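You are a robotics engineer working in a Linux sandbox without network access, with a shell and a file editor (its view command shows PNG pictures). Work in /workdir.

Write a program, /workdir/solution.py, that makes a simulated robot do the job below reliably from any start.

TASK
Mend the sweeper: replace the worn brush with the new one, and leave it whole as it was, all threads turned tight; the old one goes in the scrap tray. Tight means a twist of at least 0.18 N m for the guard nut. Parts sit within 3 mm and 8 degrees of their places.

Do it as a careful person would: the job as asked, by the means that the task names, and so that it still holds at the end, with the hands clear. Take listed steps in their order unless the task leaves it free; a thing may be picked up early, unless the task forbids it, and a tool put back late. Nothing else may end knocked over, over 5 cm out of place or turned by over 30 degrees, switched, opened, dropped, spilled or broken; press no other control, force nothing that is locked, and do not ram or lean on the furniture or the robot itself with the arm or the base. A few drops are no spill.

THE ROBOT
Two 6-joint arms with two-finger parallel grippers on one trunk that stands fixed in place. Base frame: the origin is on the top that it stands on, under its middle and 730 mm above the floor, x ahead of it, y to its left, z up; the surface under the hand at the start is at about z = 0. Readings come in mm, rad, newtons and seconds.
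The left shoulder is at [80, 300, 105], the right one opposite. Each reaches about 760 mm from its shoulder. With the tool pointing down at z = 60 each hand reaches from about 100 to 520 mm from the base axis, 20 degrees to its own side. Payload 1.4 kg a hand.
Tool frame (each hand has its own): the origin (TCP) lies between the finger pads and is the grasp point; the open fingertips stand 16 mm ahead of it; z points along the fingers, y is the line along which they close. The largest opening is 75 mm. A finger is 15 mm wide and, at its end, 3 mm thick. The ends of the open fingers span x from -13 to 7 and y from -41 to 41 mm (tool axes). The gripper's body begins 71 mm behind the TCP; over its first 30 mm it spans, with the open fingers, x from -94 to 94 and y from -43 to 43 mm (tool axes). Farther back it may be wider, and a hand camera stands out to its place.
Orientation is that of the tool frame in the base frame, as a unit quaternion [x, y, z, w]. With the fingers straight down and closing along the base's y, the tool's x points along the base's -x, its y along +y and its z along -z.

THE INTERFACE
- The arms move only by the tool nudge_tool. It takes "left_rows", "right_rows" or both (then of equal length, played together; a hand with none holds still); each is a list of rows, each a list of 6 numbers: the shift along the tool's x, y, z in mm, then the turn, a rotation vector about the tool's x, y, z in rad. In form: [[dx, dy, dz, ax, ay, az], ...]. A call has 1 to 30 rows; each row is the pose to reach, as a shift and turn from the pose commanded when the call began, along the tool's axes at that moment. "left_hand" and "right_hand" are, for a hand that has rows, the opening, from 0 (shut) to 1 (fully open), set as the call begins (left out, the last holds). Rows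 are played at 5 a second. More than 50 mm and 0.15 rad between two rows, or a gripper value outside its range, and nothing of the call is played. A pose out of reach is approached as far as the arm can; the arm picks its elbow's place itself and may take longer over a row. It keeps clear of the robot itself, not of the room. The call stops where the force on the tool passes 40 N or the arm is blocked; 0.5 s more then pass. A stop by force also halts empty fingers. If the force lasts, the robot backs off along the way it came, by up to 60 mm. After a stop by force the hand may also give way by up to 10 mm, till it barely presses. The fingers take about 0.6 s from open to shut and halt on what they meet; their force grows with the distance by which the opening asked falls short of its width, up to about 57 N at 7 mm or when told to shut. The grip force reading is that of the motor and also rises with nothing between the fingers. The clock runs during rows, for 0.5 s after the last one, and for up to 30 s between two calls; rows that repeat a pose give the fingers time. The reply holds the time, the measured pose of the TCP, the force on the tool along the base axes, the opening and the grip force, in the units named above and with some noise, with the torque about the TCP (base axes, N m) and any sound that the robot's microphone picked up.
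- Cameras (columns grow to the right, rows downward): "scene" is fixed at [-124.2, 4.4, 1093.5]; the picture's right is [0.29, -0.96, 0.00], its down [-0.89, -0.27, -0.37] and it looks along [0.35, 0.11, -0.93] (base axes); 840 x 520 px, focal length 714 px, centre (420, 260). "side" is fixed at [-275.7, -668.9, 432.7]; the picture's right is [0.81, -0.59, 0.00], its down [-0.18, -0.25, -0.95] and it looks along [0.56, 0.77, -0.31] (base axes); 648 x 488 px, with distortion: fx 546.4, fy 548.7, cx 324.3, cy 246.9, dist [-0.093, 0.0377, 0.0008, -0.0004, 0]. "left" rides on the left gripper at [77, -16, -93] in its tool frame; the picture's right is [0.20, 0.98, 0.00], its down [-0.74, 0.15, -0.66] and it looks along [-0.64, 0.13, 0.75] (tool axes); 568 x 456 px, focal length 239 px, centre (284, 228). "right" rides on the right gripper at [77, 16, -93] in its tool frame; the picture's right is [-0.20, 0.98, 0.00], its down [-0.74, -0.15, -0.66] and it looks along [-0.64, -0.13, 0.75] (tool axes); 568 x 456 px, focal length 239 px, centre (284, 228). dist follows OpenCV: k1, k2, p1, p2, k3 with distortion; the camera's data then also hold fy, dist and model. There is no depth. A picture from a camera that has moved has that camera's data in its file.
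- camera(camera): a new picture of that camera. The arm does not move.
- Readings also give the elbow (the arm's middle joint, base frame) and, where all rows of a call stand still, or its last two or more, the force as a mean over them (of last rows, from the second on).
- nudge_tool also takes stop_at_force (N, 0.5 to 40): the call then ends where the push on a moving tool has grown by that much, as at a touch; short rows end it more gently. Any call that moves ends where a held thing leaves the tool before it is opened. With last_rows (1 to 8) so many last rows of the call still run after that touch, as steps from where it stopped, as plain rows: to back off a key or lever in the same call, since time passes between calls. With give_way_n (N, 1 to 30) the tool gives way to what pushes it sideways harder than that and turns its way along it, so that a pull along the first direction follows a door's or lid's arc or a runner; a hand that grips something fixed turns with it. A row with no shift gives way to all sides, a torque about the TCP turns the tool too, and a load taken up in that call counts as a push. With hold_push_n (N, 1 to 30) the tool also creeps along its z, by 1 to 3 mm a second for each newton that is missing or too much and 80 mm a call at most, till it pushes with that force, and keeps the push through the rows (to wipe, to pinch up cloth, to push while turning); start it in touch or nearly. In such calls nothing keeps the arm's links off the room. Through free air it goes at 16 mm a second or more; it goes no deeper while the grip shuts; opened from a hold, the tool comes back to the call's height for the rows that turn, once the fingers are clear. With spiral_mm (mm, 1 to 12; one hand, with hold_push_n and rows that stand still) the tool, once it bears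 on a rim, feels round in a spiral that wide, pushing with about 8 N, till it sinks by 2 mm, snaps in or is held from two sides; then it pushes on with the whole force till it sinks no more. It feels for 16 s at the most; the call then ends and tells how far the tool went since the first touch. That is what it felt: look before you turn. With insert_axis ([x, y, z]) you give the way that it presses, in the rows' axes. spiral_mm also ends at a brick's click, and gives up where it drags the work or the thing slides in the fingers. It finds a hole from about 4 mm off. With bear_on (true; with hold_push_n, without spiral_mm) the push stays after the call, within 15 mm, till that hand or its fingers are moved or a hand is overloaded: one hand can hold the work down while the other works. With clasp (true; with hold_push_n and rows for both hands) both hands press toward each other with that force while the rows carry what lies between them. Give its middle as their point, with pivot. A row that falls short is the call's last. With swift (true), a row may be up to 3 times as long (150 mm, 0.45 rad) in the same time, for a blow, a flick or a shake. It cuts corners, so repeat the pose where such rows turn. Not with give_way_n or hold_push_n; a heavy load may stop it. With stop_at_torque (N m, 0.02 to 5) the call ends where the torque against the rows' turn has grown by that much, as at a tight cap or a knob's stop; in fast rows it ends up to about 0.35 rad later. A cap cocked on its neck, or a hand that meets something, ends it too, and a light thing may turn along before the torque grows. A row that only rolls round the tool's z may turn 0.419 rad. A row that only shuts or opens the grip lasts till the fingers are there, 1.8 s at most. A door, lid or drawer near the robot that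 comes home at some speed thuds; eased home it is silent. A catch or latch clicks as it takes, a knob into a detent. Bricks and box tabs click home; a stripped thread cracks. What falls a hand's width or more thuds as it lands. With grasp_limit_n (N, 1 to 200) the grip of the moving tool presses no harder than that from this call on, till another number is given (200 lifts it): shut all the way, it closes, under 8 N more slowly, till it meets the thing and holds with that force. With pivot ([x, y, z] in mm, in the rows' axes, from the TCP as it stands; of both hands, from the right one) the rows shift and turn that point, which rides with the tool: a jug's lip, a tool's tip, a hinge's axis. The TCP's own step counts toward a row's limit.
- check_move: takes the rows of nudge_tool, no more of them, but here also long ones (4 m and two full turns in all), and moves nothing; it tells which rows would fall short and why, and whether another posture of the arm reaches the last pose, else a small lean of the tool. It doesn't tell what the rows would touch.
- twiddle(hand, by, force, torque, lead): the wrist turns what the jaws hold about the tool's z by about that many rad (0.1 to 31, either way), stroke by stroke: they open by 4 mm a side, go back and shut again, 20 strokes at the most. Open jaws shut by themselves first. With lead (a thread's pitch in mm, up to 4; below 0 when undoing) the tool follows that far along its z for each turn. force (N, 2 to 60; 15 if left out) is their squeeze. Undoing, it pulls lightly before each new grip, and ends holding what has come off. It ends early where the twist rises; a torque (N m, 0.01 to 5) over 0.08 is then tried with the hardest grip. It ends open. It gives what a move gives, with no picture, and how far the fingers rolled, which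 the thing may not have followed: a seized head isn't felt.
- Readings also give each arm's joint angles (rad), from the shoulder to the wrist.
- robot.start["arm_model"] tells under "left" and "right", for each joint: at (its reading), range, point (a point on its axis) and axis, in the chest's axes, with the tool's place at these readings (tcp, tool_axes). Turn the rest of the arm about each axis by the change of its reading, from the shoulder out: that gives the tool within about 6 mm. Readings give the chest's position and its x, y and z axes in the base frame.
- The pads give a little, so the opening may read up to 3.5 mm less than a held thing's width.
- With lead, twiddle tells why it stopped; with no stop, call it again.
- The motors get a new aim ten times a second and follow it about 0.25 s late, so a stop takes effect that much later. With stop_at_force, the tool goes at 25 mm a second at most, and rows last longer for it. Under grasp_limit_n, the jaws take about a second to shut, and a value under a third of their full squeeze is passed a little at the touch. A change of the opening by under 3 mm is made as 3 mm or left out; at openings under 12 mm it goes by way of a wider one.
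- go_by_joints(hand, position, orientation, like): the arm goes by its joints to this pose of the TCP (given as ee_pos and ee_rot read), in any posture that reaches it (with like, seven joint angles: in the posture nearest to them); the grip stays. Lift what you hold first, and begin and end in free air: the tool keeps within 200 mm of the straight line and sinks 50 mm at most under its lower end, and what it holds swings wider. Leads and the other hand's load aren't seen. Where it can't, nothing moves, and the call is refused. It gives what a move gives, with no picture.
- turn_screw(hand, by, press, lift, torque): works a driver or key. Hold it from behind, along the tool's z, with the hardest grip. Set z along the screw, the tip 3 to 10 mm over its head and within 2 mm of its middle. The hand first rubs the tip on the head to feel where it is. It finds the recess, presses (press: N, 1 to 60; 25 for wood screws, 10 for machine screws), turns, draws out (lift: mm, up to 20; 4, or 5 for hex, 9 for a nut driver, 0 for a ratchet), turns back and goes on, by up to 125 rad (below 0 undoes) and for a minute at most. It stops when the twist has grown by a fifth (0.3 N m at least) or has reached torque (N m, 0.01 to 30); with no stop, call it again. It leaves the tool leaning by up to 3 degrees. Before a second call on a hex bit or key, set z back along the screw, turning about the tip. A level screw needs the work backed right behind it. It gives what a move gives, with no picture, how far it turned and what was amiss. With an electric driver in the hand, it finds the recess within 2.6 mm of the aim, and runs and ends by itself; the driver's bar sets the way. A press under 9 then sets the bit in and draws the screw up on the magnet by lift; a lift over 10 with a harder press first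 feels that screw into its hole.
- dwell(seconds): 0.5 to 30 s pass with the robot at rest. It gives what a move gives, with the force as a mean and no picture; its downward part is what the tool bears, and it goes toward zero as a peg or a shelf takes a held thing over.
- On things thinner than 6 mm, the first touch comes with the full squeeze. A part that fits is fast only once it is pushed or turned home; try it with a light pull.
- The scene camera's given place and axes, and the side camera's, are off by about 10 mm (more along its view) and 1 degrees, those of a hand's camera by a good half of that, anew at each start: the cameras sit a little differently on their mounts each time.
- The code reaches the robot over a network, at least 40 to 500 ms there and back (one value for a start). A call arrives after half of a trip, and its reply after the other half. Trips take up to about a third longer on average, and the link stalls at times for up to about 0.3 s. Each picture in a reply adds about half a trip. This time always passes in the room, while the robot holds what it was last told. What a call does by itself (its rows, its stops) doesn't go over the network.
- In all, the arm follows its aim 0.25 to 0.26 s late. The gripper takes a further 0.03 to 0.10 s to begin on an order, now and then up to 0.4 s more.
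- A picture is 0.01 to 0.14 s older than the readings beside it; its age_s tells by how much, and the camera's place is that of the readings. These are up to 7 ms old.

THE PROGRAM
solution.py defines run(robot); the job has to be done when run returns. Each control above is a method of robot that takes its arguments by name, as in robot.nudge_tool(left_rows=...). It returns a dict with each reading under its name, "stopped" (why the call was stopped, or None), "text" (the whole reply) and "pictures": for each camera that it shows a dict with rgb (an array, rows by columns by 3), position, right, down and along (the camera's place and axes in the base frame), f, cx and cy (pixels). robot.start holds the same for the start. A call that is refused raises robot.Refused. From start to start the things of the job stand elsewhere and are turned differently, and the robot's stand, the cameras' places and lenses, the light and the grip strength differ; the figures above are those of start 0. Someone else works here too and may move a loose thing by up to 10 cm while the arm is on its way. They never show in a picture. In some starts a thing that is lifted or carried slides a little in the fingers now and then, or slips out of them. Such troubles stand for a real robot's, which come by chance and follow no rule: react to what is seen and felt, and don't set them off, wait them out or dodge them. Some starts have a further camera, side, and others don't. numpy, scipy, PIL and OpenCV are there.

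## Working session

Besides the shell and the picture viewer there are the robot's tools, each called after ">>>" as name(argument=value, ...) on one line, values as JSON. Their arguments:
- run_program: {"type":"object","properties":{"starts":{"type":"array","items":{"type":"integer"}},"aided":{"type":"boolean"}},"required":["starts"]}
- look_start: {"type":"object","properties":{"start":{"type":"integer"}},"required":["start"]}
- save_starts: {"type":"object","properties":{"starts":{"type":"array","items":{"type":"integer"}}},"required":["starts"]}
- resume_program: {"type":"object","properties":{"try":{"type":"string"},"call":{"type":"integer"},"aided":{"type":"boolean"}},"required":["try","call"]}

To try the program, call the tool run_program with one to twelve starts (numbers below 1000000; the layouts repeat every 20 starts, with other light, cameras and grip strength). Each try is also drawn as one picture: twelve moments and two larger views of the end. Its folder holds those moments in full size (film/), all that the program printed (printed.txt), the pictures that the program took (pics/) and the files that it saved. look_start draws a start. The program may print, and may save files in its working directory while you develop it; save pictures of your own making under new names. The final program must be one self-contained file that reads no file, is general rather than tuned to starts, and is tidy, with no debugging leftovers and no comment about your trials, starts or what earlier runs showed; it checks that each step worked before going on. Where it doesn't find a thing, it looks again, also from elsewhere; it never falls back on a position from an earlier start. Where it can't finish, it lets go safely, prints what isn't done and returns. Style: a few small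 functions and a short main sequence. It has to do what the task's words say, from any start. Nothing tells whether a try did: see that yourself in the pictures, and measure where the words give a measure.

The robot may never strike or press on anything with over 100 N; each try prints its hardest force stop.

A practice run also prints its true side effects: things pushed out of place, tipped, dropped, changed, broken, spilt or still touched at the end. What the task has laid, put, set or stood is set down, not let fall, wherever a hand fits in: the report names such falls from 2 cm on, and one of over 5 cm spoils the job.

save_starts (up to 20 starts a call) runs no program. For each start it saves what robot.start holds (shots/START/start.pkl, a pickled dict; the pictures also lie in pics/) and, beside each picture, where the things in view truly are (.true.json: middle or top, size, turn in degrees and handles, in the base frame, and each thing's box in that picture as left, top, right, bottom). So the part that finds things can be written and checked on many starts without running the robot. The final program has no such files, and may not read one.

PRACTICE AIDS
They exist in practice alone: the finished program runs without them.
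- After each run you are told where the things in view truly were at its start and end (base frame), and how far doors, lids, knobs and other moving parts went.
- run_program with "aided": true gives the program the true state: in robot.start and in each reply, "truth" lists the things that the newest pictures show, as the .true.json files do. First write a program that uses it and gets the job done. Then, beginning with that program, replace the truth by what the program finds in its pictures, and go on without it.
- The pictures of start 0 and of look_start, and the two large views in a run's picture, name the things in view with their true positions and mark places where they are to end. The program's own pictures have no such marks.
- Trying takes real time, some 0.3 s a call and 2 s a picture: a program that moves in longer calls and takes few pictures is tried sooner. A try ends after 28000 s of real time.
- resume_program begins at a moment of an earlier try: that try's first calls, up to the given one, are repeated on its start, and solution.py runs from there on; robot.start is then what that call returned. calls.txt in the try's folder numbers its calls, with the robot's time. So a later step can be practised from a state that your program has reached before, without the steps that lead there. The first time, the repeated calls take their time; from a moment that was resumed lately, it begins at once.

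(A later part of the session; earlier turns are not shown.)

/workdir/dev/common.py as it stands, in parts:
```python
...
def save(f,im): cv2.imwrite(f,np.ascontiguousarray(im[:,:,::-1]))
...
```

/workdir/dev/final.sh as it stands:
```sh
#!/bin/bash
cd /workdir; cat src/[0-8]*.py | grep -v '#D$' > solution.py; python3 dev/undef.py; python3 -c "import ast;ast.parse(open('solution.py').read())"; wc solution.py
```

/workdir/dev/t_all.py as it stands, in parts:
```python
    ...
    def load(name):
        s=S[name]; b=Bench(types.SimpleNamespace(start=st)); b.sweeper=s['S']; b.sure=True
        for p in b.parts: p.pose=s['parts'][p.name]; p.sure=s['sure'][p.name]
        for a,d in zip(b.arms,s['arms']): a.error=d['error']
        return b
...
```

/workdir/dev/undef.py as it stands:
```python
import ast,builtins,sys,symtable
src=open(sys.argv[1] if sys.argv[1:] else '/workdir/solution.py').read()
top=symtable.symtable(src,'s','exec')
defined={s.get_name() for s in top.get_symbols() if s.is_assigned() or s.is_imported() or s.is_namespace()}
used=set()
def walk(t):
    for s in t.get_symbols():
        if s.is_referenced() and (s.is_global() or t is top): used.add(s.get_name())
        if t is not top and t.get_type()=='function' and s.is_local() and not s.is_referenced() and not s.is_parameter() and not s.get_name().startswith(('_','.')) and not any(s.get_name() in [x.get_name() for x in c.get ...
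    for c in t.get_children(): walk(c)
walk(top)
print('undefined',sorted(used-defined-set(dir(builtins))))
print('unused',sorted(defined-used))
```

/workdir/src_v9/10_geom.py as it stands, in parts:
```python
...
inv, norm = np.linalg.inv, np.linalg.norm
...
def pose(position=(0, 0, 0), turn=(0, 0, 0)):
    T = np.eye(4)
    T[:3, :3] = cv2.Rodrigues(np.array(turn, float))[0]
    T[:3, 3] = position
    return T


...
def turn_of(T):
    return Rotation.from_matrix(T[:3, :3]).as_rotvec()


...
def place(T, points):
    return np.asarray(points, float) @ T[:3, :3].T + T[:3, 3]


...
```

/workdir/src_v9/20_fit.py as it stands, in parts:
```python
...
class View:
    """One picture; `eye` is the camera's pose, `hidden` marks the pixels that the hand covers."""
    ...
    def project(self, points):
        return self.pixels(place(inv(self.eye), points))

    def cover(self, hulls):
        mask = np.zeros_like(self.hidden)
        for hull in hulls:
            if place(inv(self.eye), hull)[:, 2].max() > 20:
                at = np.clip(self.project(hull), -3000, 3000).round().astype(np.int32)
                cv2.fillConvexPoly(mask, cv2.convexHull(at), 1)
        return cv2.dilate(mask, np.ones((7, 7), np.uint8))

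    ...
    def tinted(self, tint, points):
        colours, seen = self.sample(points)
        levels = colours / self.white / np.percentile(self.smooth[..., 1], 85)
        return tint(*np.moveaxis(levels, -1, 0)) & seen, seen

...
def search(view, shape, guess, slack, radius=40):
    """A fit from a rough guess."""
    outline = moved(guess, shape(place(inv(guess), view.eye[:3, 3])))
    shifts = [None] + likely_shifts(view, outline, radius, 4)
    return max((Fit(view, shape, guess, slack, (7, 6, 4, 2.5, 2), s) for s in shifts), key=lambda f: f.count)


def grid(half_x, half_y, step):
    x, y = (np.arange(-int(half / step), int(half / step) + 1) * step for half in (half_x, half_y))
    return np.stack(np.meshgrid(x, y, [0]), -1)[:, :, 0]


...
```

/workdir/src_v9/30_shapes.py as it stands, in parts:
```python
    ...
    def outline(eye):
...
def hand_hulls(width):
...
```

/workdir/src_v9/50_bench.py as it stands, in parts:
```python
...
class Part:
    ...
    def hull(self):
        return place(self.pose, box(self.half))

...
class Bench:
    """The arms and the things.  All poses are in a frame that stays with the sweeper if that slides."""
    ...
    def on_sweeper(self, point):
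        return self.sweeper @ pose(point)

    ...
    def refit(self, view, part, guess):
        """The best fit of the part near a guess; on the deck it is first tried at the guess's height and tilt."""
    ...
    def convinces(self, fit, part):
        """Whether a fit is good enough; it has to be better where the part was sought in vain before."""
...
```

```bash
cd /workdir; sed -n '/^class View/,/^def spot/p' src/20_fit.py; cat runs/021_start209/pics/274_right.json | head -c 600
```

```text
class View:
    """One picture; `eye` is the camera's pose, `hidden` marks the pixels that the hand covers."""

    def __init__(self, picture):
        self.rgb = picture["rgb"]
        self.f, self.centre = picture["f"], np.array([picture["cx"], picture["cy"]])
        self.eye = frame(picture["position"], np.c_[picture["right"], picture["down"], picture["along"]])
        self.smooth = cv2.GaussianBlur(self.rgb.astype(np.float32), (0, 0), 0.6)
        self.hidden, self.white = np.zeros(self.rgb.shape[:2], np.uint8), np.ones(3)

    def pixels(self, in_camera):
        return in_camera[..., :2] / np.maximum(in_camera[..., 2:], 1.0) * self.f + self.centre

    def project(self, points):
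        return self.pixels(place(inv(self.eye), points))

    def cover(self, hulls):
        mask = np.zeros_like(self.hidden)
        for hull in hulls:
            if place(inv(self.eye), hull)[:, 2].max() > 20:
                at = np.clip(self.project(hull), -3000, 3000).round().astype(np.int32)
                cv2.fillConvexPoly(mask, cv2.convexHull(at), 1)
        return cv2.dilate(mask, np.ones((7, 7), np.uint8))

    def shows(self, pixels):
        h, w = self.hidden.shape
        u, v = np.clip(pixels[..., 0], 0, w - 1).astype(int), np.clip(pixels[..., 1], 0, h - 1).astype(int)
        return (u > 2) & (u < w - 3) & (v > 2) & (v < h - 3) & (self.hidden[v, u] == 0)

    def colours(self, pixels):
        at = [pixels[..., 1] - 0.5, pixels[..., 0] - 0.5]
        return np.stack([map_coordinates(self.smooth[..., c], at, order=1, mode="nearest") for c in range(3)], -1)

    def sample(self, points):
        """The colours at these points, and which of them show."""
        pixels = self.project(points)
        return self.colours(pixels) + 4, self.shows(pixels) & (place(inv(self.eye), points)[..., 2] > 20)

    def tinted(self, tint, points):
        colours, seen = self.sample(points)
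        levels = colours / self.white / np.percentile(self.smooth[..., 1], 85)
        return tint(*np.moveaxis(levels, -1, 0)) & seen, seen

    def trace(self, outline):
        """Pixels and uphill normals of an outline that is given in the camera's frame."""
        at = self.pixels(outline[:, :3])
        tangent = unit(self.pixels(outline[:, :3] + 0.1 * outline[:, 3:6]) - at)
        return at, tangent[:, ::-1] * [1, -1] * outline[:, 7:]

    def edges(self, at, normal, channel, reach):
        """The steepest rise along each normal: its offset in pixels and its contrast."""
        steps = np.arange(-reach - 1.5, reach + 1.6, 0.5)
        side = normal[:, None, None, ::-1] * [1, -1] * np.array([-1, 0, 1])[:, None]
        profile = self.colours(at[:, None, None] + steps[:, None, None] * normal[:, None, None] + side).mean(2)
        change, steps, channel = profile[:, 4:] - profile[:, :-4], steps[2:-2], channel.astype(int)[:, None]
        rise = np.where(channel == ANY, 0.4 * norm(change, axis=2), (change * CHANNELS[channel]).sum(2))
        rows, i = np.arange(len(at)), np.argmax(rise * (1 - 0.4 * (steps / (reach + 0.5)) ** 2), 1)
        i = np.clip(i, 1, len(steps) - 2)
        a, b, c = rise[rows, i - 1], rise[rows, i], rise[rows, i + 1]
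        offset = steps[i] + 0.5 * np.clip(0.5 * (a - c) / np.minimum(a - 2 * b + c, -1e-6), -1, 1)
        return offset, b / (self.colours(at).mean(1) + 20)


class Fit:
    """Fits the pose of a shape near a guess.  `shape(eye)` gives its outline as seen from that point of
    its own frame; `slack` is the guess's uncertainty along and about the shape's axes."""

    def __init__(self, view, shape, guess, slack, reaches=(6, 4, 2.5, 2), shift=None):
        self.view, self.shape, self.guess, self.slack = view, shape, guess, np.array(slack, float)
        self.x = np.zeros(6)
        for reach in reaches:
            self.refine(reach, shift)
            shift = None
        self.pose = self.pose_at(self.x)

    def pose_at(self, x):
        return self.guess @ pose(x[:3] * self.slack[:3], x[3:] * self.slack[3:])

    def refine(self, reach, shift):
        view, to_camera = self.view, inv(self.view.eye)
        T = to_camera @ self.pose_at(self.x)
        outline = self.shape(inv(T)[:3, 3])
        at, normal = view.trace(moved(T, outline))
        if shift is not None:
            at = shift(at)
        seen = view.shows(at) & (place(T, outline[:, :3])[:, 2] > 20)
        outline, at, normal = outline[seen], at[seen], normal[seen]
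        offset, contrast = view.edges(at, normal, outline[:, 6], reach)
        target, trust = at + offset[:, None] * normal, np.clip((contrast - 0.02) / 0.08, 0, 1)

        def misses(x):
            return ((view.pixels(place(to_camera @ self.pose_at(x), outline[:, :3])) - target) * normal).sum(1)

        for spread in reach * np.array([3 if shift else 0.6, 0.6, 0.3, 0.2]):
            miss = misses(self.x)
            slope = np.array([(misses(self.x + 1e-3 * e) - miss) / 1e-3 for e in np.eye(6)])
            weight = trust / (1 + (miss / spread) ** 2) ** 2 / max(0.6, spread) ** 2
            self.firmness = slope * weight @ slope.T + np.eye(6)
            self.x = self.x - np.linalg.solve(self.firmness, slope * weight @ miss + self.x)
        self.outline, self.miss = outline, misses(self.x)
        self.hits = (abs(self.miss) < 1.0) & (trust > 0.3)
        self.count, self.share = int(self.hits.sum()), self.hits.sum() / max(len(outline), 1)
        self.score = self.count * self.share ** 2


def likely_shifts(view, outline, radius, keep):
    """Shifts, turns and zooms of the picture that lay the outline on edges, the best first."""
    at, normal = view.trace(moved(inv(view.eye), outline))
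    near = np.all(abs(at - view.centre) < view.centre + radius, 1)
    at, normal, channel = at[near][::2], normal[near][::2], outline[near, 6][::2].astype(int)
    if len(at) < 8:
        return []
    soft = np.moveaxis(cv2.GaussianBlur(view.smooth, (0, 0), 1.8) @ CHANNELS.T, 2, 0)
    dv, du = np.array(np.gradient(soft, axis=(1, 2))) / (soft[GREY] + 20) * (view.hidden == 0)
    scale = 0.015 + np.hypot(du, dv)
    pad = ((0, 0), (3 * radius + 40,) * 2, (3 * radius + 40,) * 2)
    du, dv = np.pad(du / scale, pad), np.pad(dv / scale, pad)
    middle, found = at.mean(0), []
    for angle in (-0.07, -0.035, 0, 0.035, 0.07):
        for zoom in (0.94, 0.97, 1, 1.03, 1.06):
            M = zoom * pose(turn=angle * Z)[:2, :2]
            score = 0
            for (u, v), n, c in zip(((at - middle) @ M + middle).astype(int) + pad[1][0], normal, channel):
                window = c, slice(v - radius, v + radius + 1, 2), slice(u - radius, u + radius + 1, 2)
                score = score + np.maximum(n[0] * du[window] + n[1] * dv[window], -1 if c == ANY else 0) ** 2
            v, u = np.unravel_index(np.argmax(score), score.shape)
            found.append((score[v, u], M, middle + 2 * np.array([u, v]) - radius))
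    found.sort(key=lambda f: -f[0])
    return [lambda p, M=M, to=to: (p - middle) @ M + to for _, M, to in found[:keep]]


def search(view, shape, guess, slack, radius=40):
    """A fit from a rough guess."""
    outline = moved(guess, shape(place(inv(guess), view.eye[:3, 3])))
    shifts = [None] + likely_shifts(view, outline, radius, 4)
    return max((Fit(view, shape, guess, slack, (7, 6, 4, 2.5, 2), s) for s in shifts), key=lambda f: f.count)


def grid(half_x, half_y, step):
    x, y = (np.arange(-int(half / step), int(half / step) + 1) * step for half in (half_x, half_y))
    return np.stack(np.meshgrid(x, y, [0]), -1)[:, :, 0]


def mean_under(field, footprint):
    return cv2.filter2D(np.float32(field), -1, np.float32(footprint / footprint.sum()), borderType=cv2.BORDER_CONSTANT)


def spot(view, tint, half, around, radius):
{"position": [378.4, -65.4, 190.2], "right": [-0.98, 0.1966, 0.0305], "down": [0.1154, 0.437, 0.892], "along": [0.1621, 0.8777, -0.4509], "f": 239.3, "cx": 284.0, "cy": 228.0, "age_s": 0.024}
```

```bash
cd /workdir; cat > /tmp/c209.py <<'E'
import pickle,numpy as np,glob,os,json
from PIL import Image
src=''.join(l for f in sorted(glob.glob('/workdir/src/[0-8]*.py')) for l in open(f) if not l.rstrip().endswith('#D'))
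exec(src)
np.set_printoptions(suppress=True,precision=1)
def pv(T): return f'{T[:3,3].round(1)} {np.degrees(turn_of(T)).round(1)}'
class R: start=pickle.load(open('/workdir/shots/0/start.pkl','rb'))
b=Bench(R); b.sweeper=pose((400,40,0)); b.guard.pose=b.on_sweeper(b.guard.berth); b.guard.sure=True
for n in (274,344):
    p=json.load(open(f'/workdir/runs/021_start209/pics/{n}_right.json')); p['rgb']=np.array(Image.open(f'/workdir/runs/021_start209/pics/{n}_right.png').convert('RGB'))
    v=View(p); v.tool=v.eye@inv(b.right.mount); v.hidden=v.cover([place(v.tool,h) for h in hand_hulls(44)])
    hid=v.hidden.copy(); v.hidden=hid|v.cover([b.guard.hull()])
    f=search(v,b.outline,b.sweeper,[25,25,25,.1,.1,.1],60); print(n,'sweeper',f.count,round(f.share,2),pv(f.pose))
    C=b.sweeper@inv(f.pose); v.eye=C@v.eye; v.tool=C@v.tool; v.hidden=hid
    for dy in (-4,-2,0,2,4):
        g=b.on_sweeper(b.new.home)@pose(dy*Y); r=b.refit(v,b.new,g)
        t,s=v.tinted(green,place(r.pose,grid(6,60,6)))
        print('  ',dy,b.convinces(r,b.new),r.count,round(r.share,2),t.sum(),s.sum(),pv(inv(b.sweeper)@r.pose))
    r=b.refit(v,b.new,b.on_sweeper(b.new.home))
    im=cv2.resize(p['rgb'],None,fx=3,fy=3,interpolation=cv2.INTER_CUBIC)
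    for F in (r,):
        for q,h in zip(v.project(place(F.pose,F.outline[:,:3])),F.hits): cv2.circle(im,tuple((q*3).astype(int)),2,(255,255,0) if h else (255,0,0),-1)
    Image.fromarray(im[:750,450:1150]).save(f'/tmp/c{n}.png')
W=Image.new('RGB',(1400,750)); W.paste(Image.open('/tmp/c274.png'),(0,0)); W.paste(Image.open('/tmp/c344.png'),(700,0)); W.save('/tmp/m.png')
E
python /tmp/c209.py
```

```text
274 sweeper 331 0.91 [403.1  56.2   8.2] [ 1.8 -2.  -0.7]
   -4 True 96 0.59 63 63 [ 0.  -1.4 66.4] [-0.1  0.  -0.2]
   -2 True 96 0.59 63 63 [ 0.  -1.4 66.4] [-0.1  0.  -0.2]
   0 True 96 0.59 63 63 [ 0.  -1.4 66.4] [-0.1  0.  -0.2]
   2 True 97 0.59 63 63 [-0.  -1.8 66.8] [-0.4 -0.  -0.3]
   4 True 97 0.59 63 63 [-0.  -1.8 66.7] [-0.4 -0.  -0.2]
344 sweeper 339 0.91 [403.2  57.7   8. ] [ 2.1 -2.1 -0.7]
   -4 True 114 0.7 63 63 [ 0.9 -0.3 66.5] [-0.1  0.  -0.2]
   -2 True 116 0.72 63 63 [ 0.9 -0.3 66.5] [-0.1  0.  -0.2]
   0 True 116 0.72 63 63 [ 0.9 -0.3 66.5] [-0.1  0.  -0.2]
   2 True 117 0.72 63 63 [ 0.9 -0.3 66.5] [-0.1  0.  -0.2]
   4 True 112 0.69 63 63 [ 0.8 -0.5 66.7] [-0.5 -0.  -0.2]
```

View /tmp/m.png

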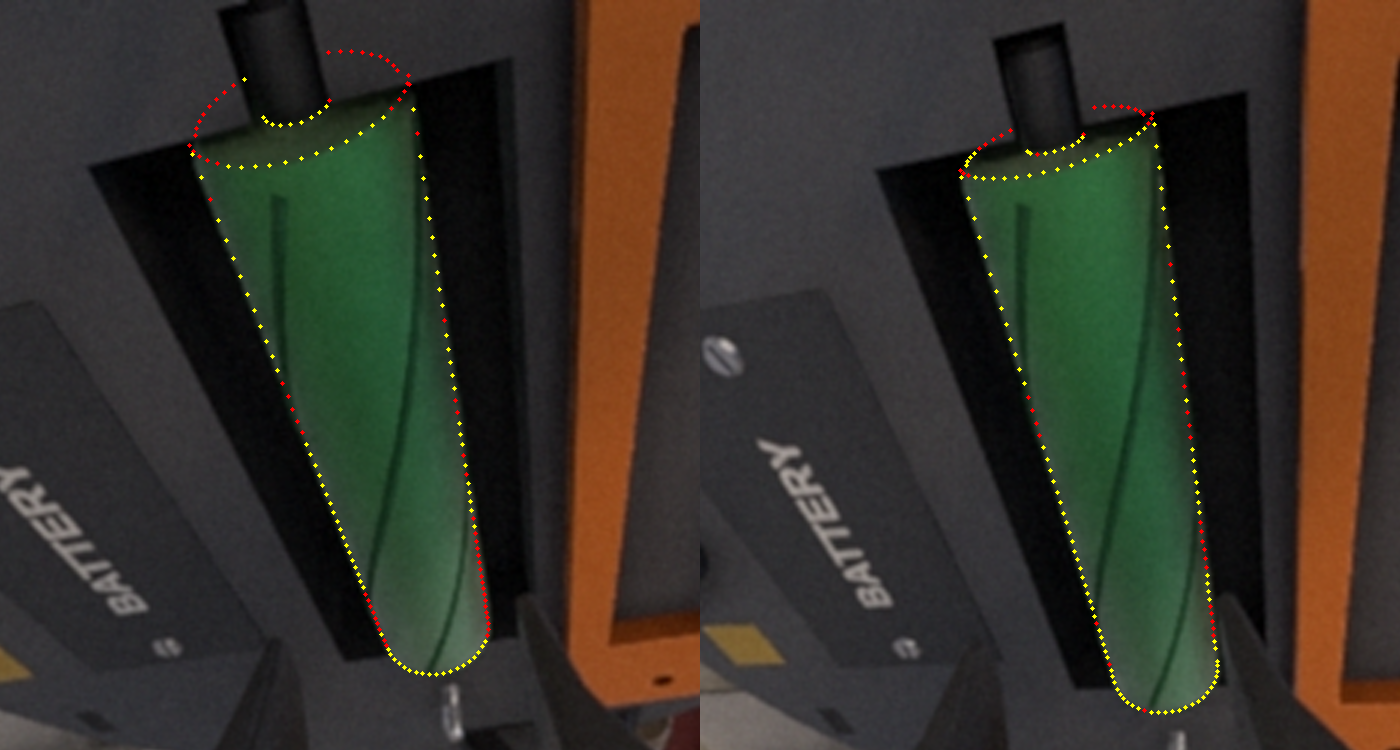

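```bash
cd /workdir; dev/final.sh; grep -n "dbg\|#D\|_LOG\|truth\|open(\|pickle\|keep(\|state(" solution.py; awk 'length>120' solution.py | wc -l; cp solution.py solution_clean_v2.py; diff solution_clean_v1.py solution.py
```

```text
unused local colours at
unused local ways tilt
unused local ways rolls
undefined []
unused ['run']
 1374  7976 62237 solution.py
0
585,588c585,589
<     """A thing to be handled.  `home` is its place in the sweeper's frame and `berth` where it waits there;
<     `turns` leave it looking the same, and `tilts` are ways in which it may lie askew.  It is gripped at one of
<     `alongs` from its middle, with the fingertips at the height `tip`; the fingers then read `width`, and they
<     come and go at `opening`.  `decoys` are places where it was sought in vain, `snags` where the fingers caught."""
---
>     """A thing to be handled.  `home` is its place in the sweeper's frame, `berth` where it waits there, and `tilts`
>     are turns by which it may lie askew.  `ways` gives the poses that the hand can take it to have, each with a liking.
>     It is gripped at one of `alongs` from its middle, with the fingertips at the height `tip`; the fingers then read
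>     `width`, and they come and go at `opening`.  `decoys` are places where it was sought in vain, and `snags` are
>     where the fingers caught."""
590c591
<     home, berth, turns, tilts, alongs = None, None, [pose()], [], [0]
---
>     home, berth, tilts, alongs = None, None, [], [0]
607,610d607
<     def ways(self, T):
<         """The poses that the hand can take for T."""
<         return [T @ turn for turn in self.turns]
< 
616a614,617
>     def approach(self, grip, gap):
>         """The hand over the part and round it, and its opening on the way."""
>         return above(self.pose @ grip, gap), self.pose @ grip, self.opening
> 
626a628,638
>     def ways(self, T):
>         """As it lies or, if it is tilted, more nearly level with its lower edge."""
>         tilt = T[2, 0]
>         return [(liking, above(T @ pose(turn=share * np.arcsin(tilt) * Y), -share * abs(tilt) * self.half[0]))
>                 for share, liking in ((0, 1), (0.5, 0.3), (1, 0.2)) if not share or abs(tilt) > 0.05]
> 
>     def approach(self, grip, gap):
>         """Square to its face; narrower and less deep if it is tilted, or the lower finger would meet the deck."""
>         tilt = abs(self.pose[2, 0])
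>         return self.pose @ above(grip, gap), self.pose @ above(grip, 5 * tilt), self.opening - min(20 * tilt, 7)
> 
646c658
<         return [pose(T[:3, 3], yaw * Z) for yaw in yaws]
---
>         return [(1, pose(T[:3, 3], yaw * Z)) for yaw in yaws]
655,656c667,672
<         self.tint, self.outline = tint, brush_outline(channel)
<         self.turns = [flip @ pose(turn=roll * Y) for flip in flips for roll in np.radians([0, 8, -8, 16, -16, 26, -26])]
---
>         self.tint, self.outline, self.flips = tint, brush_outline(channel), flips
> 
>     def ways(self, T):
>         """Rolled a little, and end for end where that doesn't matter."""
>         rolls = [pose(turn=roll * Y) for roll in np.radians([0, 8, -8, 16, -16, 26, -26])]
>         return [(0.88 if flip is FLIP else 1, T @ flip @ roll) for flip in self.flips for roll in rolls]
923,924c939
<     options = [(ease(bench, arm, part, way @ grip) * (0.88 if part.rolls and way[:3, 1] @ T[:3, 1] < 0 else 1), way)
<                for way in part.ways(T)]
---
>     options = [(liking * ease(bench, arm, part, way @ grip), way) for liking, way in part.ways(T)]
964,967c979,982
<     part.leans = part.askew()
<     part.pose = best_turn(bench, arm, part, part.pose, grip)[1]
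<     hand = part.pose @ grip
<     arm.go(above(hand, gap), wiggle=0.5)
---
>     way = best_turn(bench, arm, part, part.pose, grip)[1]
>     part.leans, part.pose = not part.rolls and way[:3, 2] @ part.pose[:3, 2] < UPRIGHT, way
>     over, hand, opening = part.approach(grip, gap)
>     arm.go(over, opening, wiggle=0.5)
969,970c984,985
<     if (arm.true_pose() - hand)[2, 3] > 5:
<         tips = [finger_points(FINGER[1:3].mean(0), part.opening, side) for side in (1, -1)]
---
>     if (arm.true_pose() - hand)[2, 3] > 5 and len(part.snags) < 6:
>         tips = [finger_points(FINGER[1:3].mean(0), opening, side) for side in (1, -1)]
```

>>> run_program(starts=[260,261,262,263,264,265,266,267,268,269,270,271])

```text
start 260: the program ran to its end; ended at 1155 s after 458 calls; force stops 0; side effects: none; picture: runs/028_start260/film.png
truly, at the start (base frame, mm): brush middle [294.0, -236.0, 25.0], turned -102.0 degrees; brush guard middle [300.0, 90.0, 77.0], turned -90.0 degrees; guard nut middle [300.0, 187.0, 87.0], turned -90.0 degrees; guard nut middle [300.0, -7.0, 87.0], turned -90.0 degrees; worn brush middle [300.0, 90.0, 67.0], turned -90.0 degrees; scrap tray top [210.0, 410.0, 4.0], turned -90.0 degrees; left drive wheel middle [268.0, 232.0, 67.0], turned to -0.0 degrees (shut 0.0, open 360.0); brush holder middle [293.0, -236.0, 13.0], turned -12.0 degrees; service leaflet middle [502.0, 459.0, 133.0], turned -86.0 degrees; upturned sweeper middle [300.0, 90.0, 49.0], turned -90.0 degrees; scrap tray middle [210.0, 410.0, 15.0], turned -90.0 degrees; right drive wheel middle [268.0, -52.0, 67.0], turned to -0.0 degrees (shut 0.0, open 360.0); desk lamp middle [520.0, -699.0, 258.0], turned -30.0 degrees
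truly, at the end (base frame, mm): brush middle [301.0, 90.0, 66.0], turned -90.0 degrees; brush guard middle [301.0, 89.0, 76.0], turned -90.0 degrees; guard nut middle [301.0, 187.0, 87.0], turned -124.0 degrees; guard nut middle [301.0, -7.0, 87.0], turned -118.0 degrees; worn brush middle [209.0, 412.0, 21.0], turned 90.0 degrees; scrap tray top [210.0, 410.0, 4.0], turned -90.0 degrees; scrap tray middle [210.0, 410.0, 15.0], turned -90.0 degrees; left drive wheel middle [269.0, 232.0, 67.0], turned to -0.0 degrees (shut 0.0, open 360.0); brush holder middle [292.0, -236.0, 13.0], turned -12.0 degrees; service leaflet middle [502.0, 459.0, 133.0], turned -86.0 degrees; upturned sweeper middle [301.0, 90.0, 49.0], turned -90.0 degrees; right drive wheel middle [269.0, -52.0, 67.0], turned to -0.0 degrees (shut 0.0, open 360.0); cube bin middle [210.0, -720.0, 93.0], turned -90.0 degrees
truly, parts that move: left drive wheel turns from 0 (shut) to 360 (open) degrees: -0 at the start, -0 to -0 on the way, -0 at the end; right drive wheel turns from 0 (shut) to 360 (open) degrees: -0 at the start, -0 to -0 on the way, -0 at the end
The sweeper is mended.

start 261: the program ran to its end; ended at 1041 s after 474 calls; force stops 0; side effects: none; picture: runs/028_start261/film.png
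truly, at the start (base frame, mm): brush middle [382.0, -344.0, 25.0], turned -96.0 degrees; brush guard middle [400.0, -60.0, 77.0], turned -90.0 degrees; guard nut middle [400.0, 37.0, 87.0], turned -90.0 degrees; guard nut middle [400.0, -157.0, 87.0], turned -90.0 degrees; worn brush middle [400.0, -60.0, 67.0], turned -90.0 degrees; scrap tray top [310.0, 260.0, 4.0], turned -90.0 degrees; right drive wheel middle [368.0, -202.0, 67.0], turned to -0.0 degrees (shut 0.0, open 360.0); brush holder middle [382.0, -344.0, 13.0], turned -6.0 degrees; scrap tray middle [310.0, 260.0, 15.0], turned -90.0 degrees; service leaflet middle [590.0, 309.0, 133.0], turned -91.0 degrees; left drive wheel middle [368.0, 82.0, 67.0], turned to -0.0 degrees (shut 0.0, open 360.0); upturned sweeper middle [400.0, -60.0, 49.0], turned -90.0 degrees
truly, at the end (base frame, mm): brush middle [401.0, -59.0, 66.0], turned -90.0 degrees; brush guard middle [400.0, -59.0, 76.0], turned -90.0 degrees; guard nut middle [401.0, 37.0, 87.0], turned -109.0 degrees; guard nut middle [401.0, -157.0, 87.0], turned -120.0 degrees; worn brush middle [313.0, 261.0, 21.0], turned -90.0 degrees; scrap tray top [310.0, 260.0, 4.0], turned -90.0 degrees; scrap tray middle [310.0, 260.0, 15.0], turned -90.0 degrees; brush holder middle [384.0, -344.0, 13.0], turned -6.0 degrees; right drive wheel middle [369.0, -202.0, 67.0], turned to -0.0 degrees (shut 0.0, open 360.0); left drive wheel middle [369.0, 82.0, 67.0], turned to -0.0 degrees (shut 0.0, open 360.0); service leaflet middle [590.0, 309.0, 133.0], turned -91.0 degrees; upturned sweeper middle [401.0, -60.0, 49.0], turned -90.0 degrees
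truly, parts that move: right drive wheel turns from 0 (shut) to 360 (open) degrees: -0 at the start, -0 to -0 on the way, -0 at the end; left drive wheel turns from 0 (shut) to 360 (open) degrees: -0 at the start, -0 to -0 on the way, -0 at the end
The sweeper is mended.

start 262: the program ran to its end; ended at 1078 s after 465 calls; force stops 0; side effects: none; picture: runs/028_start262/film.png
truly, at the start (base frame, mm): brush middle [276.0, -305.0, 25.0], turned -109.0 degrees; brush guard middle [300.0, 40.0, 77.0], turned -90.0 degrees; guard nut middle [300.0, 137.0, 87.0], turned -90.0 degrees; guard nut middle [300.0, -57.0, 87.0], turned -90.0 degrees; worn brush middle [300.0, 40.0, 67.0], turned -90.0 degrees; scrap tray top [210.0, 360.0, 4.0], turned -90.0 degrees; brush holder middle [275.0, -305.0, 13.0], turned -19.0 degrees; service leaflet middle [527.0, 414.0, 133.0], turned -88.0 degrees; left drive wheel middle [268.0, 182.0, 67.0], turned to -0.0 degrees (shut 0.0, open 360.0); scrap tray middle [210.0, 360.0, 15.0], turned -90.0 degrees; right drive wheel middle [268.0, -102.0, 67.0], turned to -0.0 degrees (shut 0.0, open 360.0); upturned sweeper middle [300.0, 40.0, 49.0], turned -90.0 degrees; desk lamp middle [520.0, -749.0, 258.0], turned -30.0 degrees
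truly, at the end (base frame, mm): brush middle [302.0, 40.0, 66.0], turned -90.0 degrees; brush guard middle [301.0, 40.0, 76.0], turned -90.0 degrees; guard nut middle [301.0, 137.0, 87.0], turned -166.0 degrees; guard nut middle [301.0, -57.0, 87.0], turned -107.0 degrees; worn brush middle [206.0, 360.0, 21.0], turned 90.0 degrees; scrap tray top [210.0, 360.0, 4.0], turned -90.0 degrees; scrap tray middle [210.0, 360.0, 15.0], turned -90.0 degrees; brush holder middle [276.0, -306.0, 13.0], turned -19.0 degrees; left drive wheel middle [269.0, 182.0, 67.0], turned to 0.0 degrees (shut 0.0, open 360.0); right drive wheel middle [269.0, -102.0, 67.0], turned to 0.0 degrees (shut 0.0, open 360.0); service leaflet middle [527.0, 414.0, 133.0], turned -88.0 degrees; upturned sweeper middle [301.0, 40.0, 49.0], turned -90.0 degrees; cube bin middle [210.0, -770.0, 93.0], turned -90.0 degrees
truly, parts that move: left drive wheel turns from 0 (shut) to 360 (open) degrees: -0 at the start, -0 to -0 on the way, 0 at the end; right drive wheel turns from 0 (shut) to 360 (open) degrees: -0 at the start, -0 to -0 on the way, 0 at the end
The sweeper is mended.

start 263: the program ran to its end; ended at 1174 s after 487 calls; force stops 0; side effects: none; picture: runs/028_start263/film.png
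truly, at the start (base frame, mm): brush middle [309.0, -282.0, 25.0], turned -72.0 degrees; brush guard middle [400.0, 40.0, 77.0], turned -90.0 degrees; guard nut middle [400.0, 137.0, 87.0], turned -90.0 degrees; guard nut middle [400.0, -57.0, 87.0], turned -90.0 degrees; worn brush middle [400.0, 40.0, 67.0], turned -90.0 degrees; scrap tray top [310.0, 360.0, 4.0], turned -90.0 degrees; left drive wheel middle [368.0, 182.0, 67.0], turned to -0.0 degrees (shut 0.0, open 360.0); brush holder middle [308.0, -282.0, 13.0], turned 18.0 degrees; scrap tray middle [310.0, 360.0, 15.0], turned -90.0 degrees; right drive wheel middle [368.0, -102.0, 67.0], turned to -0.0 degrees (shut 0.0, open 360.0); service leaflet middle [616.0, 410.0, 133.0], turned -89.0 degrees; upturned sweeper middle [400.0, 40.0, 49.0], turned -90.0 degrees
truly, at the end (base frame, mm): brush middle [401.0, 40.0, 66.0], turned -90.0 degrees; brush guard middle [401.0, 39.0, 76.0], turned -90.0 degrees; guard nut middle [401.0, 137.0, 87.0], turned -126.0 degrees; guard nut middle [402.0, -57.0, 87.0], turned -68.0 degrees; worn brush middle [315.0, 362.0, 21.0], turned -90.0 degrees; scrap tray top [310.0, 360.0, 4.0], turned -90.0 degrees; scrap tray middle [310.0, 360.0, 15.0], turned -90.0 degrees; brush holder middle [309.0, -282.0, 13.0], turned 18.0 degrees; left drive wheel middle [369.0, 182.0, 67.0], turned to -0.0 degrees (shut 0.0, open 360.0); right drive wheel middle [370.0, -102.0, 67.0], turned to -0.0 degrees (shut 0.0, open 360.0); upturned sweeper middle [402.0, 40.0, 49.0], turned -90.0 degrees; service leaflet middle [616.0, 410.0, 133.0], turned -89.0 degrees; cube bin middle [310.0, -770.0, 93.0], turned -90.0 degrees
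truly, parts that move: left drive wheel turns from 0 (shut) to 360 (open) degrees: -0 at the start, -0 to -0 on the way, -0 at the end; right drive wheel turns from 0 (shut) to 360 (open) degrees: -0 at the start, -0 to -0 on the way, -0 at the end
Trouble: the guard slipped out
The sweeper is mended.

start 264: the program ran to its end; ended at 1035 s after 473 calls; force stops 0; side effects: none; picture: runs/028_start264/film.png
truly, at the start (base frame, mm): brush middle [257.0, -288.0, 25.0], turned -80.0 degrees; brush guard middle [400.0, -10.0, 77.0], turned -90.0 degrees; guard nut middle [400.0, 87.0, 87.0], turned -90.0 degrees; guard nut middle [400.0, -107.0, 87.0], turned -90.0 degrees; worn brush middle [400.0, -10.0, 67.0], turned -90.0 degrees; scrap tray top [310.0, 310.0, 4.0], turned -90.0 degrees; scrap tray middle [310.0, 310.0, 15.0], turned -90.0 degrees; right drive wheel middle [368.0, -152.0, 67.0], turned to -0.0 degrees (shut 0.0, open 360.0); left drive wheel middle [368.0, 132.0, 67.0], turned to -0.0 degrees (shut 0.0, open 360.0); brush holder middle [256.0, -288.0, 13.0], turned 10.0 degrees; service leaflet middle [624.0, 357.0, 133.0], turned -91.0 degrees; upturned sweeper middle [400.0, -10.0, 49.0], turned -90.0 degrees
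truly, at the end (base frame, mm): brush middle [401.0, -10.0, 66.0], turned -90.0 degrees; brush guard middle [400.0, -11.0, 76.0], turned -90.0 degrees; guard nut middle [401.0, 87.0, 87.0], turned -117.0 degrees; guard nut middle [401.0, -107.0, 87.0], turned -100.0 degrees; worn brush middle [312.0, 313.0, 21.0], turned -90.0 degrees; scrap tray top [310.0, 310.0, 4.0], turned -90.0 degrees; brush holder middle [257.0, -288.0, 13.0], turned 10.0 degrees; scrap tray middle [310.0, 310.0, 15.0], turned -90.0 degrees; right drive wheel middle [369.0, -152.0, 67.0], turned to -0.0 degrees (shut 0.0, open 360.0); left drive wheel middle [369.0, 132.0, 67.0], turned to -0.0 degrees (shut 0.0, open 360.0); service leaflet middle [624.0, 357.0, 133.0], turned -91.0 degrees; upturned sweeper middle [401.0, -10.0, 49.0], turned -90.0 degrees
truly, parts that move: right drive wheel turns from 0 (shut) to 360 (open) degrees: -0 at the start, -0 to -0 on the way, -0 at the end; left drive wheel turns from 0 (shut) to 360 (open) degrees: -0 at the start, -0 to -0 on the way, -0 at the end
The sweeper is mended.

start 265: the program ran to its end; ended at 1045 s after 458 calls; force stops 0; side effects: none; picture: runs/028_start265/film.png
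truly, at the start (base frame, mm): brush middle [376.0, -402.0, 25.0], turned -124.0 degrees; brush guard middle [400.0, -60.0, 77.0], turned -90.0 degrees; guard nut middle [400.0, 37.0, 87.0], turned -90.0 degrees; guard nut middle [400.0, -157.0, 87.0], turned -90.0 degrees; worn brush middle [400.0, -60.0, 67.0], turned -90.0 degrees; scrap tray top [310.0, 260.0, 4.0], turned -90.0 degrees; right drive wheel middle [368.0, -202.0, 67.0], turned to -0.0 degrees (shut 0.0, open 360.0); scrap tray middle [310.0, 260.0, 15.0], turned -90.0 degrees; brush holder middle [375.0, -402.0, 13.0], turned -34.0 degrees; service leaflet middle [622.0, 321.0, 133.0], turned -90.0 degrees; left drive wheel middle [368.0, 82.0, 67.0], turned to -0.0 degrees (shut 0.0, open 360.0); upturned sweeper middle [400.0, -60.0, 49.0], turned -90.0 degrees
truly, at the end (base frame, mm): brush middle [401.0, -59.0, 66.0], turned -90.0 degrees; brush guard middle [401.0, -61.0, 77.0], turned -90.0 degrees; guard nut middle [401.0, 37.0, 87.0], turned -121.0 degrees; guard nut middle [401.0, -157.0, 87.0], turned -100.0 degrees; worn brush middle [312.0, 264.0, 21.0], turned -90.0 degrees; scrap tray top [310.0, 260.0, 4.0], turned -90.0 degrees; scrap tray middle [310.0, 260.0, 15.0], turned -90.0 degrees; brush holder middle [376.0, -402.0, 13.0], turned -34.0 degrees; right drive wheel middle [369.0, -202.0, 67.0], turned to 0.0 degrees (shut 0.0, open 360.0); left drive wheel middle [369.0, 82.0, 67.0], turned to 0.0 degrees (shut 0.0, open 360.0); upturned sweeper middle [401.0, -60.0, 49.0], turned -90.0 degrees; service leaflet middle [622.0, 321.0, 133.0], turned -90.0 degrees
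truly, parts that move: right drive wheel turns from 0 (shut) to 360 (open) degrees: -0 at the start, -0 to -0 on the way, 0 at the end; left drive wheel turns from 0 (shut) to 360 (open) degrees: -0 at the start, -0 to -0 on the way, 0 at the end
The sweeper is mended.

start 266: the program ran to its end; ended at 1117 s after 465 calls; force stops 0; side effects: none; picture: runs/028_start266/film.png
truly, at the start (base frame, mm): brush middle [358.0, -401.0, 25.0], turned -120.0 degrees; brush guard middle [400.0, -110.0, 77.0], turned -90.0 degrees; guard nut middle [400.0, -13.0, 87.0], turned -90.0 degrees; guard nut middle [400.0, -207.0, 87.0], turned -90.0 degrees; worn brush middle [400.0, -110.0, 67.0], turned -90.0 degrees; scrap tray top [310.0, 210.0, 4.0], turned -90.0 degrees; right drive wheel middle [368.0, -252.0, 67.0], turned to -0.0 degrees (shut 0.0, open 360.0); scrap tray middle [310.0, 210.0, 15.0], turned -90.0 degrees; brush holder middle [358.0, -401.0, 13.0], turned -30.0 degrees; service leaflet middle [592.0, 256.0, 133.0], turned -89.0 degrees; upturned sweeper middle [400.0, -110.0, 49.0], turned -90.0 degrees; left drive wheel middle [368.0, 32.0, 67.0], turned to -0.0 degrees (shut 0.0, open 360.0)
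truly, at the end (base frame, mm): brush middle [401.0, -110.0, 66.0], turned -90.0 degrees; brush guard middle [401.0, -110.0, 77.0], turned -90.0 degrees; guard nut middle [401.0, -13.0, 87.0], turned -92.0 degrees; guard nut middle [401.0, -207.0, 87.0], turned -116.0 degrees; worn brush middle [312.0, 214.0, 21.0], turned -89.0 degrees; scrap tray top [310.0, 210.0, 4.0], turned -90.0 degrees; brush holder middle [357.0, -400.0, 13.0], turned -30.0 degrees; right drive wheel middle [369.0, -252.0, 67.0], turned to 0.0 degrees (shut 0.0, open 360.0); scrap tray middle [310.0, 210.0, 15.0], turned -90.0 degrees; upturned sweeper middle [401.0, -110.0, 49.0], turned -90.0 degrees; left drive wheel middle [369.0, 32.0, 67.0], turned to 0.0 degrees (shut 0.0, open 360.0); service leaflet middle [592.0, 256.0, 133.0], turned -89.0 degrees
truly, parts that move: right drive wheel turns from 0 (shut) to 360 (open) degrees: -0 at the start, -0 to -0 on the way, 0 at the end; left drive wheel turns from 0 (shut) to 360 (open) degrees: -0 at the start, -0 to -0 on the way, 0 at the end
The sweeper is mended.

start 267: the program ran to its end; ended at 1088 s after 471 calls; force stops 0; side effects: none; picture: runs/028_start267/film.png
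truly, at the start (base frame, mm): brush middle [196.0, -365.0, 25.0], turned -98.0 degrees; brush guard middle [400.0, -60.0, 77.0], turned -90.0 degrees; guard nut middle [400.0, 37.0, 87.0], turned -90.0 degrees; guard nut middle [400.0, -157.0, 87.0], turned -90.0 degrees; worn brush middle [400.0, -60.0, 67.0], turned -90.0 degrees; right drive wheel middle [368.0, -202.0, 67.0], turned to -0.0 degrees (shut 0.0, open 360.0); scrap tray middle [310.0, 260.0, 15.0], turned -90.0 degrees; left drive wheel middle [368.0, 82.0, 67.0], turned to -0.0 degrees (shut 0.0, open 360.0); service leaflet middle [629.0, 307.0, 133.0], turned -90.0 degrees; brush holder middle [196.0, -365.0, 13.0], turned -8.0 degrees; upturned sweeper middle [400.0, -60.0, 49.0], turned -90.0 degrees
truly, at the end (base frame, mm): brush middle [401.0, -60.0, 66.0], turned -90.0 degrees; brush guard middle [400.0, -60.0, 77.0], turned -90.0 degrees; guard nut middle [401.0, 37.0, 87.0], turned -151.0 degrees; guard nut middle [401.0, -157.0, 87.0], turned -98.0 degrees; worn brush middle [316.0, 261.0, 21.0], turned -90.0 degrees; scrap tray top [310.0, 260.0, 4.0], turned -90.0 degrees; brush holder middle [197.0, -365.0, 13.0], turned -8.0 degrees; scrap tray middle [310.0, 260.0, 15.0], turned -90.0 degrees; right drive wheel middle [369.0, -202.0, 67.0], turned to -0.0 degrees (shut 0.0, open 360.0); left drive wheel middle [369.0, 82.0, 67.0], turned to -0.0 degrees (shut 0.0, open 360.0); upturned sweeper middle [401.0, -60.0, 49.0], turned -90.0 degrees; service leaflet middle [629.0, 307.0, 133.0], turned -90.0 degrees
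truly, parts that move: right drive wheel turns from 0 (shut) to 360 (open) degrees: -0 at the start, -0 to -0 on the way, -0 at the end; left drive wheel turns from 0 (shut) to 360 (open) degrees: -0 at the start, -0 to -0 on the way, -0 at the end
The sweeper is mended.

start 268: the program ran to its end; ended at 1009 s after 465 calls; force stops 0; side effects: none; picture: runs/028_start268/film.png
truly, at the start (base frame, mm): brush middle [231.0, -351.0, 25.0], turned -89.0 degrees; brush guard middle [350.0, -10.0, 77.0], turned -90.0 degrees; guard nut middle [350.0, 87.0, 87.0], turned -90.0 degrees; guard nut middle [350.0, -107.0, 87.0], turned -90.0 degrees; worn brush middle [350.0, -10.0, 67.0], turned -90.0 degrees; scrap tray top [260.0, 310.0, 4.0], turned -90.0 degrees; service leaflet middle [521.0, 356.0, 133.0], turned -87.0 degrees; right drive wheel middle [318.0, -152.0, 67.0], turned to -0.0 degrees (shut 0.0, open 360.0); scrap tray middle [260.0, 310.0, 15.0], turned -90.0 degrees; left drive wheel middle [318.0, 132.0, 67.0], turned to -0.0 degrees (shut 0.0, open 360.0); brush holder middle [230.0, -351.0, 13.0], turned 1.0 degrees; upturned sweeper middle [350.0, -10.0, 49.0], turned -90.0 degrees
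truly, at the end (base frame, mm): brush middle [351.0, -10.0, 66.0], turned -90.0 degrees; brush guard middle [351.0, -11.0, 76.0], turned -90.0 degrees; guard nut middle [351.0, 87.0, 87.0], turned -135.0 degrees; guard nut middle [351.0, -107.0, 87.0], turned -113.0 degrees; worn brush middle [260.0, 316.0, 21.0], turned -90.0 degrees; scrap tray top [260.0, 310.0, 4.0], turned -90.0 degrees; brush holder middle [232.0, -351.0, 13.0], turned 1.0 degrees; scrap tray middle [260.0, 310.0, 15.0], turned -90.0 degrees; right drive wheel middle [319.0, -152.0, 67.0], turned to -0.0 degrees (shut 0.0, open 360.0); left drive wheel middle [319.0, 132.0, 67.0], turned to -0.0 degrees (shut 0.0, open 360.0); service leaflet middle [521.0, 356.0, 133.0], turned -87.0 degrees; upturned sweeper middle [351.0, -10.0, 49.0], turned -90.0 degrees
truly, parts that move: right drive wheel turns from 0 (shut) to 360 (open) degrees: -0 at the start, -0 to -0 on the way, -0 at the end; left drive wheel turns from 0 (shut) to 360 (open) degrees: -0 at the start, -0 to -0 on the way, -0 at the end
The sweeper is mended.

start 269: the program ran to its end; ended at 1170 s after 485 calls; force stops 0; side effects: none; picture: runs/028_start269/film.png
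truly, at the start (base frame, mm): brush middle [401.0, -297.0, 25.0], turned -57.0 degrees; brush guard middle [400.0, 40.0, 77.0], turned -90.0 degrees; guard nut middle [400.0, 137.0, 87.0], turned -90.0 degrees; guard nut middle [400.0, -57.0, 87.0], turned -90.0 degrees; worn brush middle [400.0, 40.0, 67.0], turned -90.0 degrees; scrap tray top [310.0, 360.0, 4.0], turned -90.0 degrees; brush holder middle [401.0, -298.0, 13.0], turned 33.0 degrees; left drive wheel middle [368.0, 182.0, 67.0], turned to -0.0 degrees (shut 0.0, open 360.0); scrap tray middle [310.0, 360.0, 15.0], turned -90.0 degrees; right drive wheel middle [368.0, -102.0, 67.0], turned to -0.0 degrees (shut 0.0, open 360.0); service leaflet middle [603.0, 405.0, 133.0], turned -88.0 degrees; upturned sweeper middle [400.0, 40.0, 49.0], turned -90.0 degrees
truly, at the end (base frame, mm): brush middle [401.0, 40.0, 66.0], turned -90.0 degrees; brush guard middle [400.0, 39.0, 76.0], turned -90.0 degrees; guard nut middle [401.0, 137.0, 87.0], turned -112.0 degrees; guard nut middle [401.0, -57.0, 87.0], turned -99.0 degrees; worn brush middle [308.0, 361.0, 21.0], turned -90.0 degrees; scrap tray top [310.0, 360.0, 4.0], turned -90.0 degrees; scrap tray middle [310.0, 360.0, 15.0], turned -90.0 degrees; left drive wheel middle [369.0, 181.0, 67.0], turned to -0.0 degrees (shut 0.0, open 360.0); brush holder middle [400.0, -298.0, 13.0], turned 32.0 degrees; right drive wheel middle [370.0, -103.0, 67.0], turned to -0.0 degrees (shut 0.0, open 360.0); service leaflet middle [603.0, 405.0, 133.0], turned -88.0 degrees; upturned sweeper middle [401.0, 40.0, 49.0], turned -90.0 degrees; cube bin middle [310.0, -770.0, 93.0], turned -90.0 degrees
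truly, parts that move: left drive wheel turns from 0 (shut) to 360 (open) degrees: -0 at the start, -0 to -0 on the way, -0 at the end; right drive wheel turns from 0 (shut) to 360 (open) degrees: -0 at the start, -0 to -0 on the way, -0 at the end
The sweeper is mended.

start 270: the program ran to its end; ended at 1089 s after 494 calls; force stops 0; side effects: none; picture: runs/028_start270/film.png
truly, at the start (base frame, mm): brush middle [402.0, -371.0, 25.0], turned -72.0 degrees; brush guard middle [400.0, -60.0, 77.0], turned -90.0 degrees; guard nut middle [400.0, 37.0, 87.0], turned -90.0 degrees; guard nut middle [400.0, -157.0, 87.0], turned -90.0 degrees; worn brush middle [400.0, -60.0, 67.0], turned -90.0 degrees; scrap tray top [310.0, 260.0, 4.0], turned -90.0 degrees; right drive wheel middle [368.0, -202.0, 67.0], turned to -0.0 degrees (shut 0.0, open 360.0); brush holder middle [402.0, -371.0, 13.0], turned 18.0 degrees; scrap tray middle [310.0, 260.0, 15.0], turned -90.0 degrees; service leaflet middle [612.0, 305.0, 133.0], turned -90.0 degrees; left drive wheel middle [368.0, 82.0, 67.0], turned to -0.0 degrees (shut 0.0, open 360.0); upturned sweeper middle [400.0, -60.0, 49.0], turned -90.0 degrees
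truly, at the end (base frame, mm): brush middle [401.0, -60.0, 66.0], turned -90.0 degrees; brush guard middle [400.0, -61.0, 76.0], turned -90.0 degrees; guard nut middle [401.0, 37.0, 87.0], turned -132.0 degrees; guard nut middle [401.0, -157.0, 87.0], turned -120.0 degrees; worn brush middle [314.0, 260.0, 21.0], turned -90.0 degrees; scrap tray top [310.0, 260.0, 4.0], turned -90.0 degrees; brush holder middle [403.0, -370.0, 13.0], turned 18.0 degrees; right drive wheel middle [369.0, -202.0, 67.0], turned to -0.0 degrees (shut 0.0, open 360.0); scrap tray middle [310.0, 260.0, 15.0], turned -90.0 degrees; left drive wheel middle [368.0, 82.0, 67.0], turned to -0.0 degrees (shut 0.0, open 360.0); upturned sweeper middle [401.0, -60.0, 49.0], turned -90.0 degrees; service leaflet middle [612.0, 305.0, 133.0], turned -90.0 degrees
truly, parts that move: right drive wheel turns from 0 (shut) to 360 (open) degrees: -0 at the start, -0 to -0 on the way, -0 at the end; left drive wheel turns from 0 (shut) to 360 (open) degrees: -0 at the start, -0 to -0 on the way, -0 at the end
Trouble: the new brush needs another grip
The sweeper is mended.

start 271: the program ran to its end; ended at 1326 s after 530 calls; force stops 0; side effects: none; picture: runs/028_start271/film.png
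truly, at the start (base frame, mm): brush middle [286.0, -300.0, 25.0], turned -100.0 degrees; brush guard middle [350.0, -10.0, 77.0], turned -90.0 degrees; guard nut middle [350.0, 87.0, 87.0], turned -90.0 degrees; guard nut middle [350.0, -107.0, 87.0], turned -90.0 degrees; worn brush middle [350.0, -10.0, 67.0], turned -90.0 degrees; scrap tray top [260.0, 310.0, 4.0], turned -90.0 degrees; brush holder middle [285.0, -300.0, 13.0], turned -10.0 degrees; right drive wheel middle [318.0, -152.0, 67.0], turned to -0.0 degrees (shut 0.0, open 360.0); scrap tray middle [260.0, 310.0, 15.0], turned -90.0 degrees; service leaflet middle [576.0, 355.0, 133.0], turned -89.0 degrees; left drive wheel middle [318.0, 132.0, 67.0], turned to -0.0 degrees (shut 0.0, open 360.0); upturned sweeper middle [350.0, -10.0, 49.0], turned -90.0 degrees
truly, at the end (base frame, mm): brush middle [350.0, -10.0, 66.0], turned -90.0 degrees; brush guard middle [351.0, -9.0, 77.0], turned -90.0 degrees; guard nut middle [351.0, 87.0, 87.0], turned -120.0 degrees; guard nut middle [351.0, -107.0, 87.0], turned -103.0 degrees; worn brush middle [260.0, 313.0, 21.0], turned -89.0 degrees; scrap tray top [260.0, 310.0, 4.0], turned -90.0 degrees; scrap tray middle [260.0, 310.0, 15.0], turned -90.0 degrees; brush holder middle [285.0, -300.0, 13.0], turned -10.0 degrees; right drive wheel middle [319.0, -152.0, 67.0], turned to -0.0 degrees (shut 0.0, open 360.0); left drive wheel middle [319.0, 132.0, 67.0], turned to -0.0 degrees (shut 0.0, open 360.0); service leaflet middle [576.0, 355.0, 133.0], turned -89.0 degrees; upturned sweeper middle [351.0, -10.0, 49.0], turned -90.0 degrees
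truly, parts that move: right drive wheel turns from 0 (shut) to 360 (open) degrees: -0 at the start, -0 to -0 on the way, -0 at the end; left drive wheel turns from 0 (shut) to 360 (open) degrees: -0 at the start, -0 to -0 on the way, -0 at the end
Trouble: the new brush slipped out
The sweeper is mended.
```

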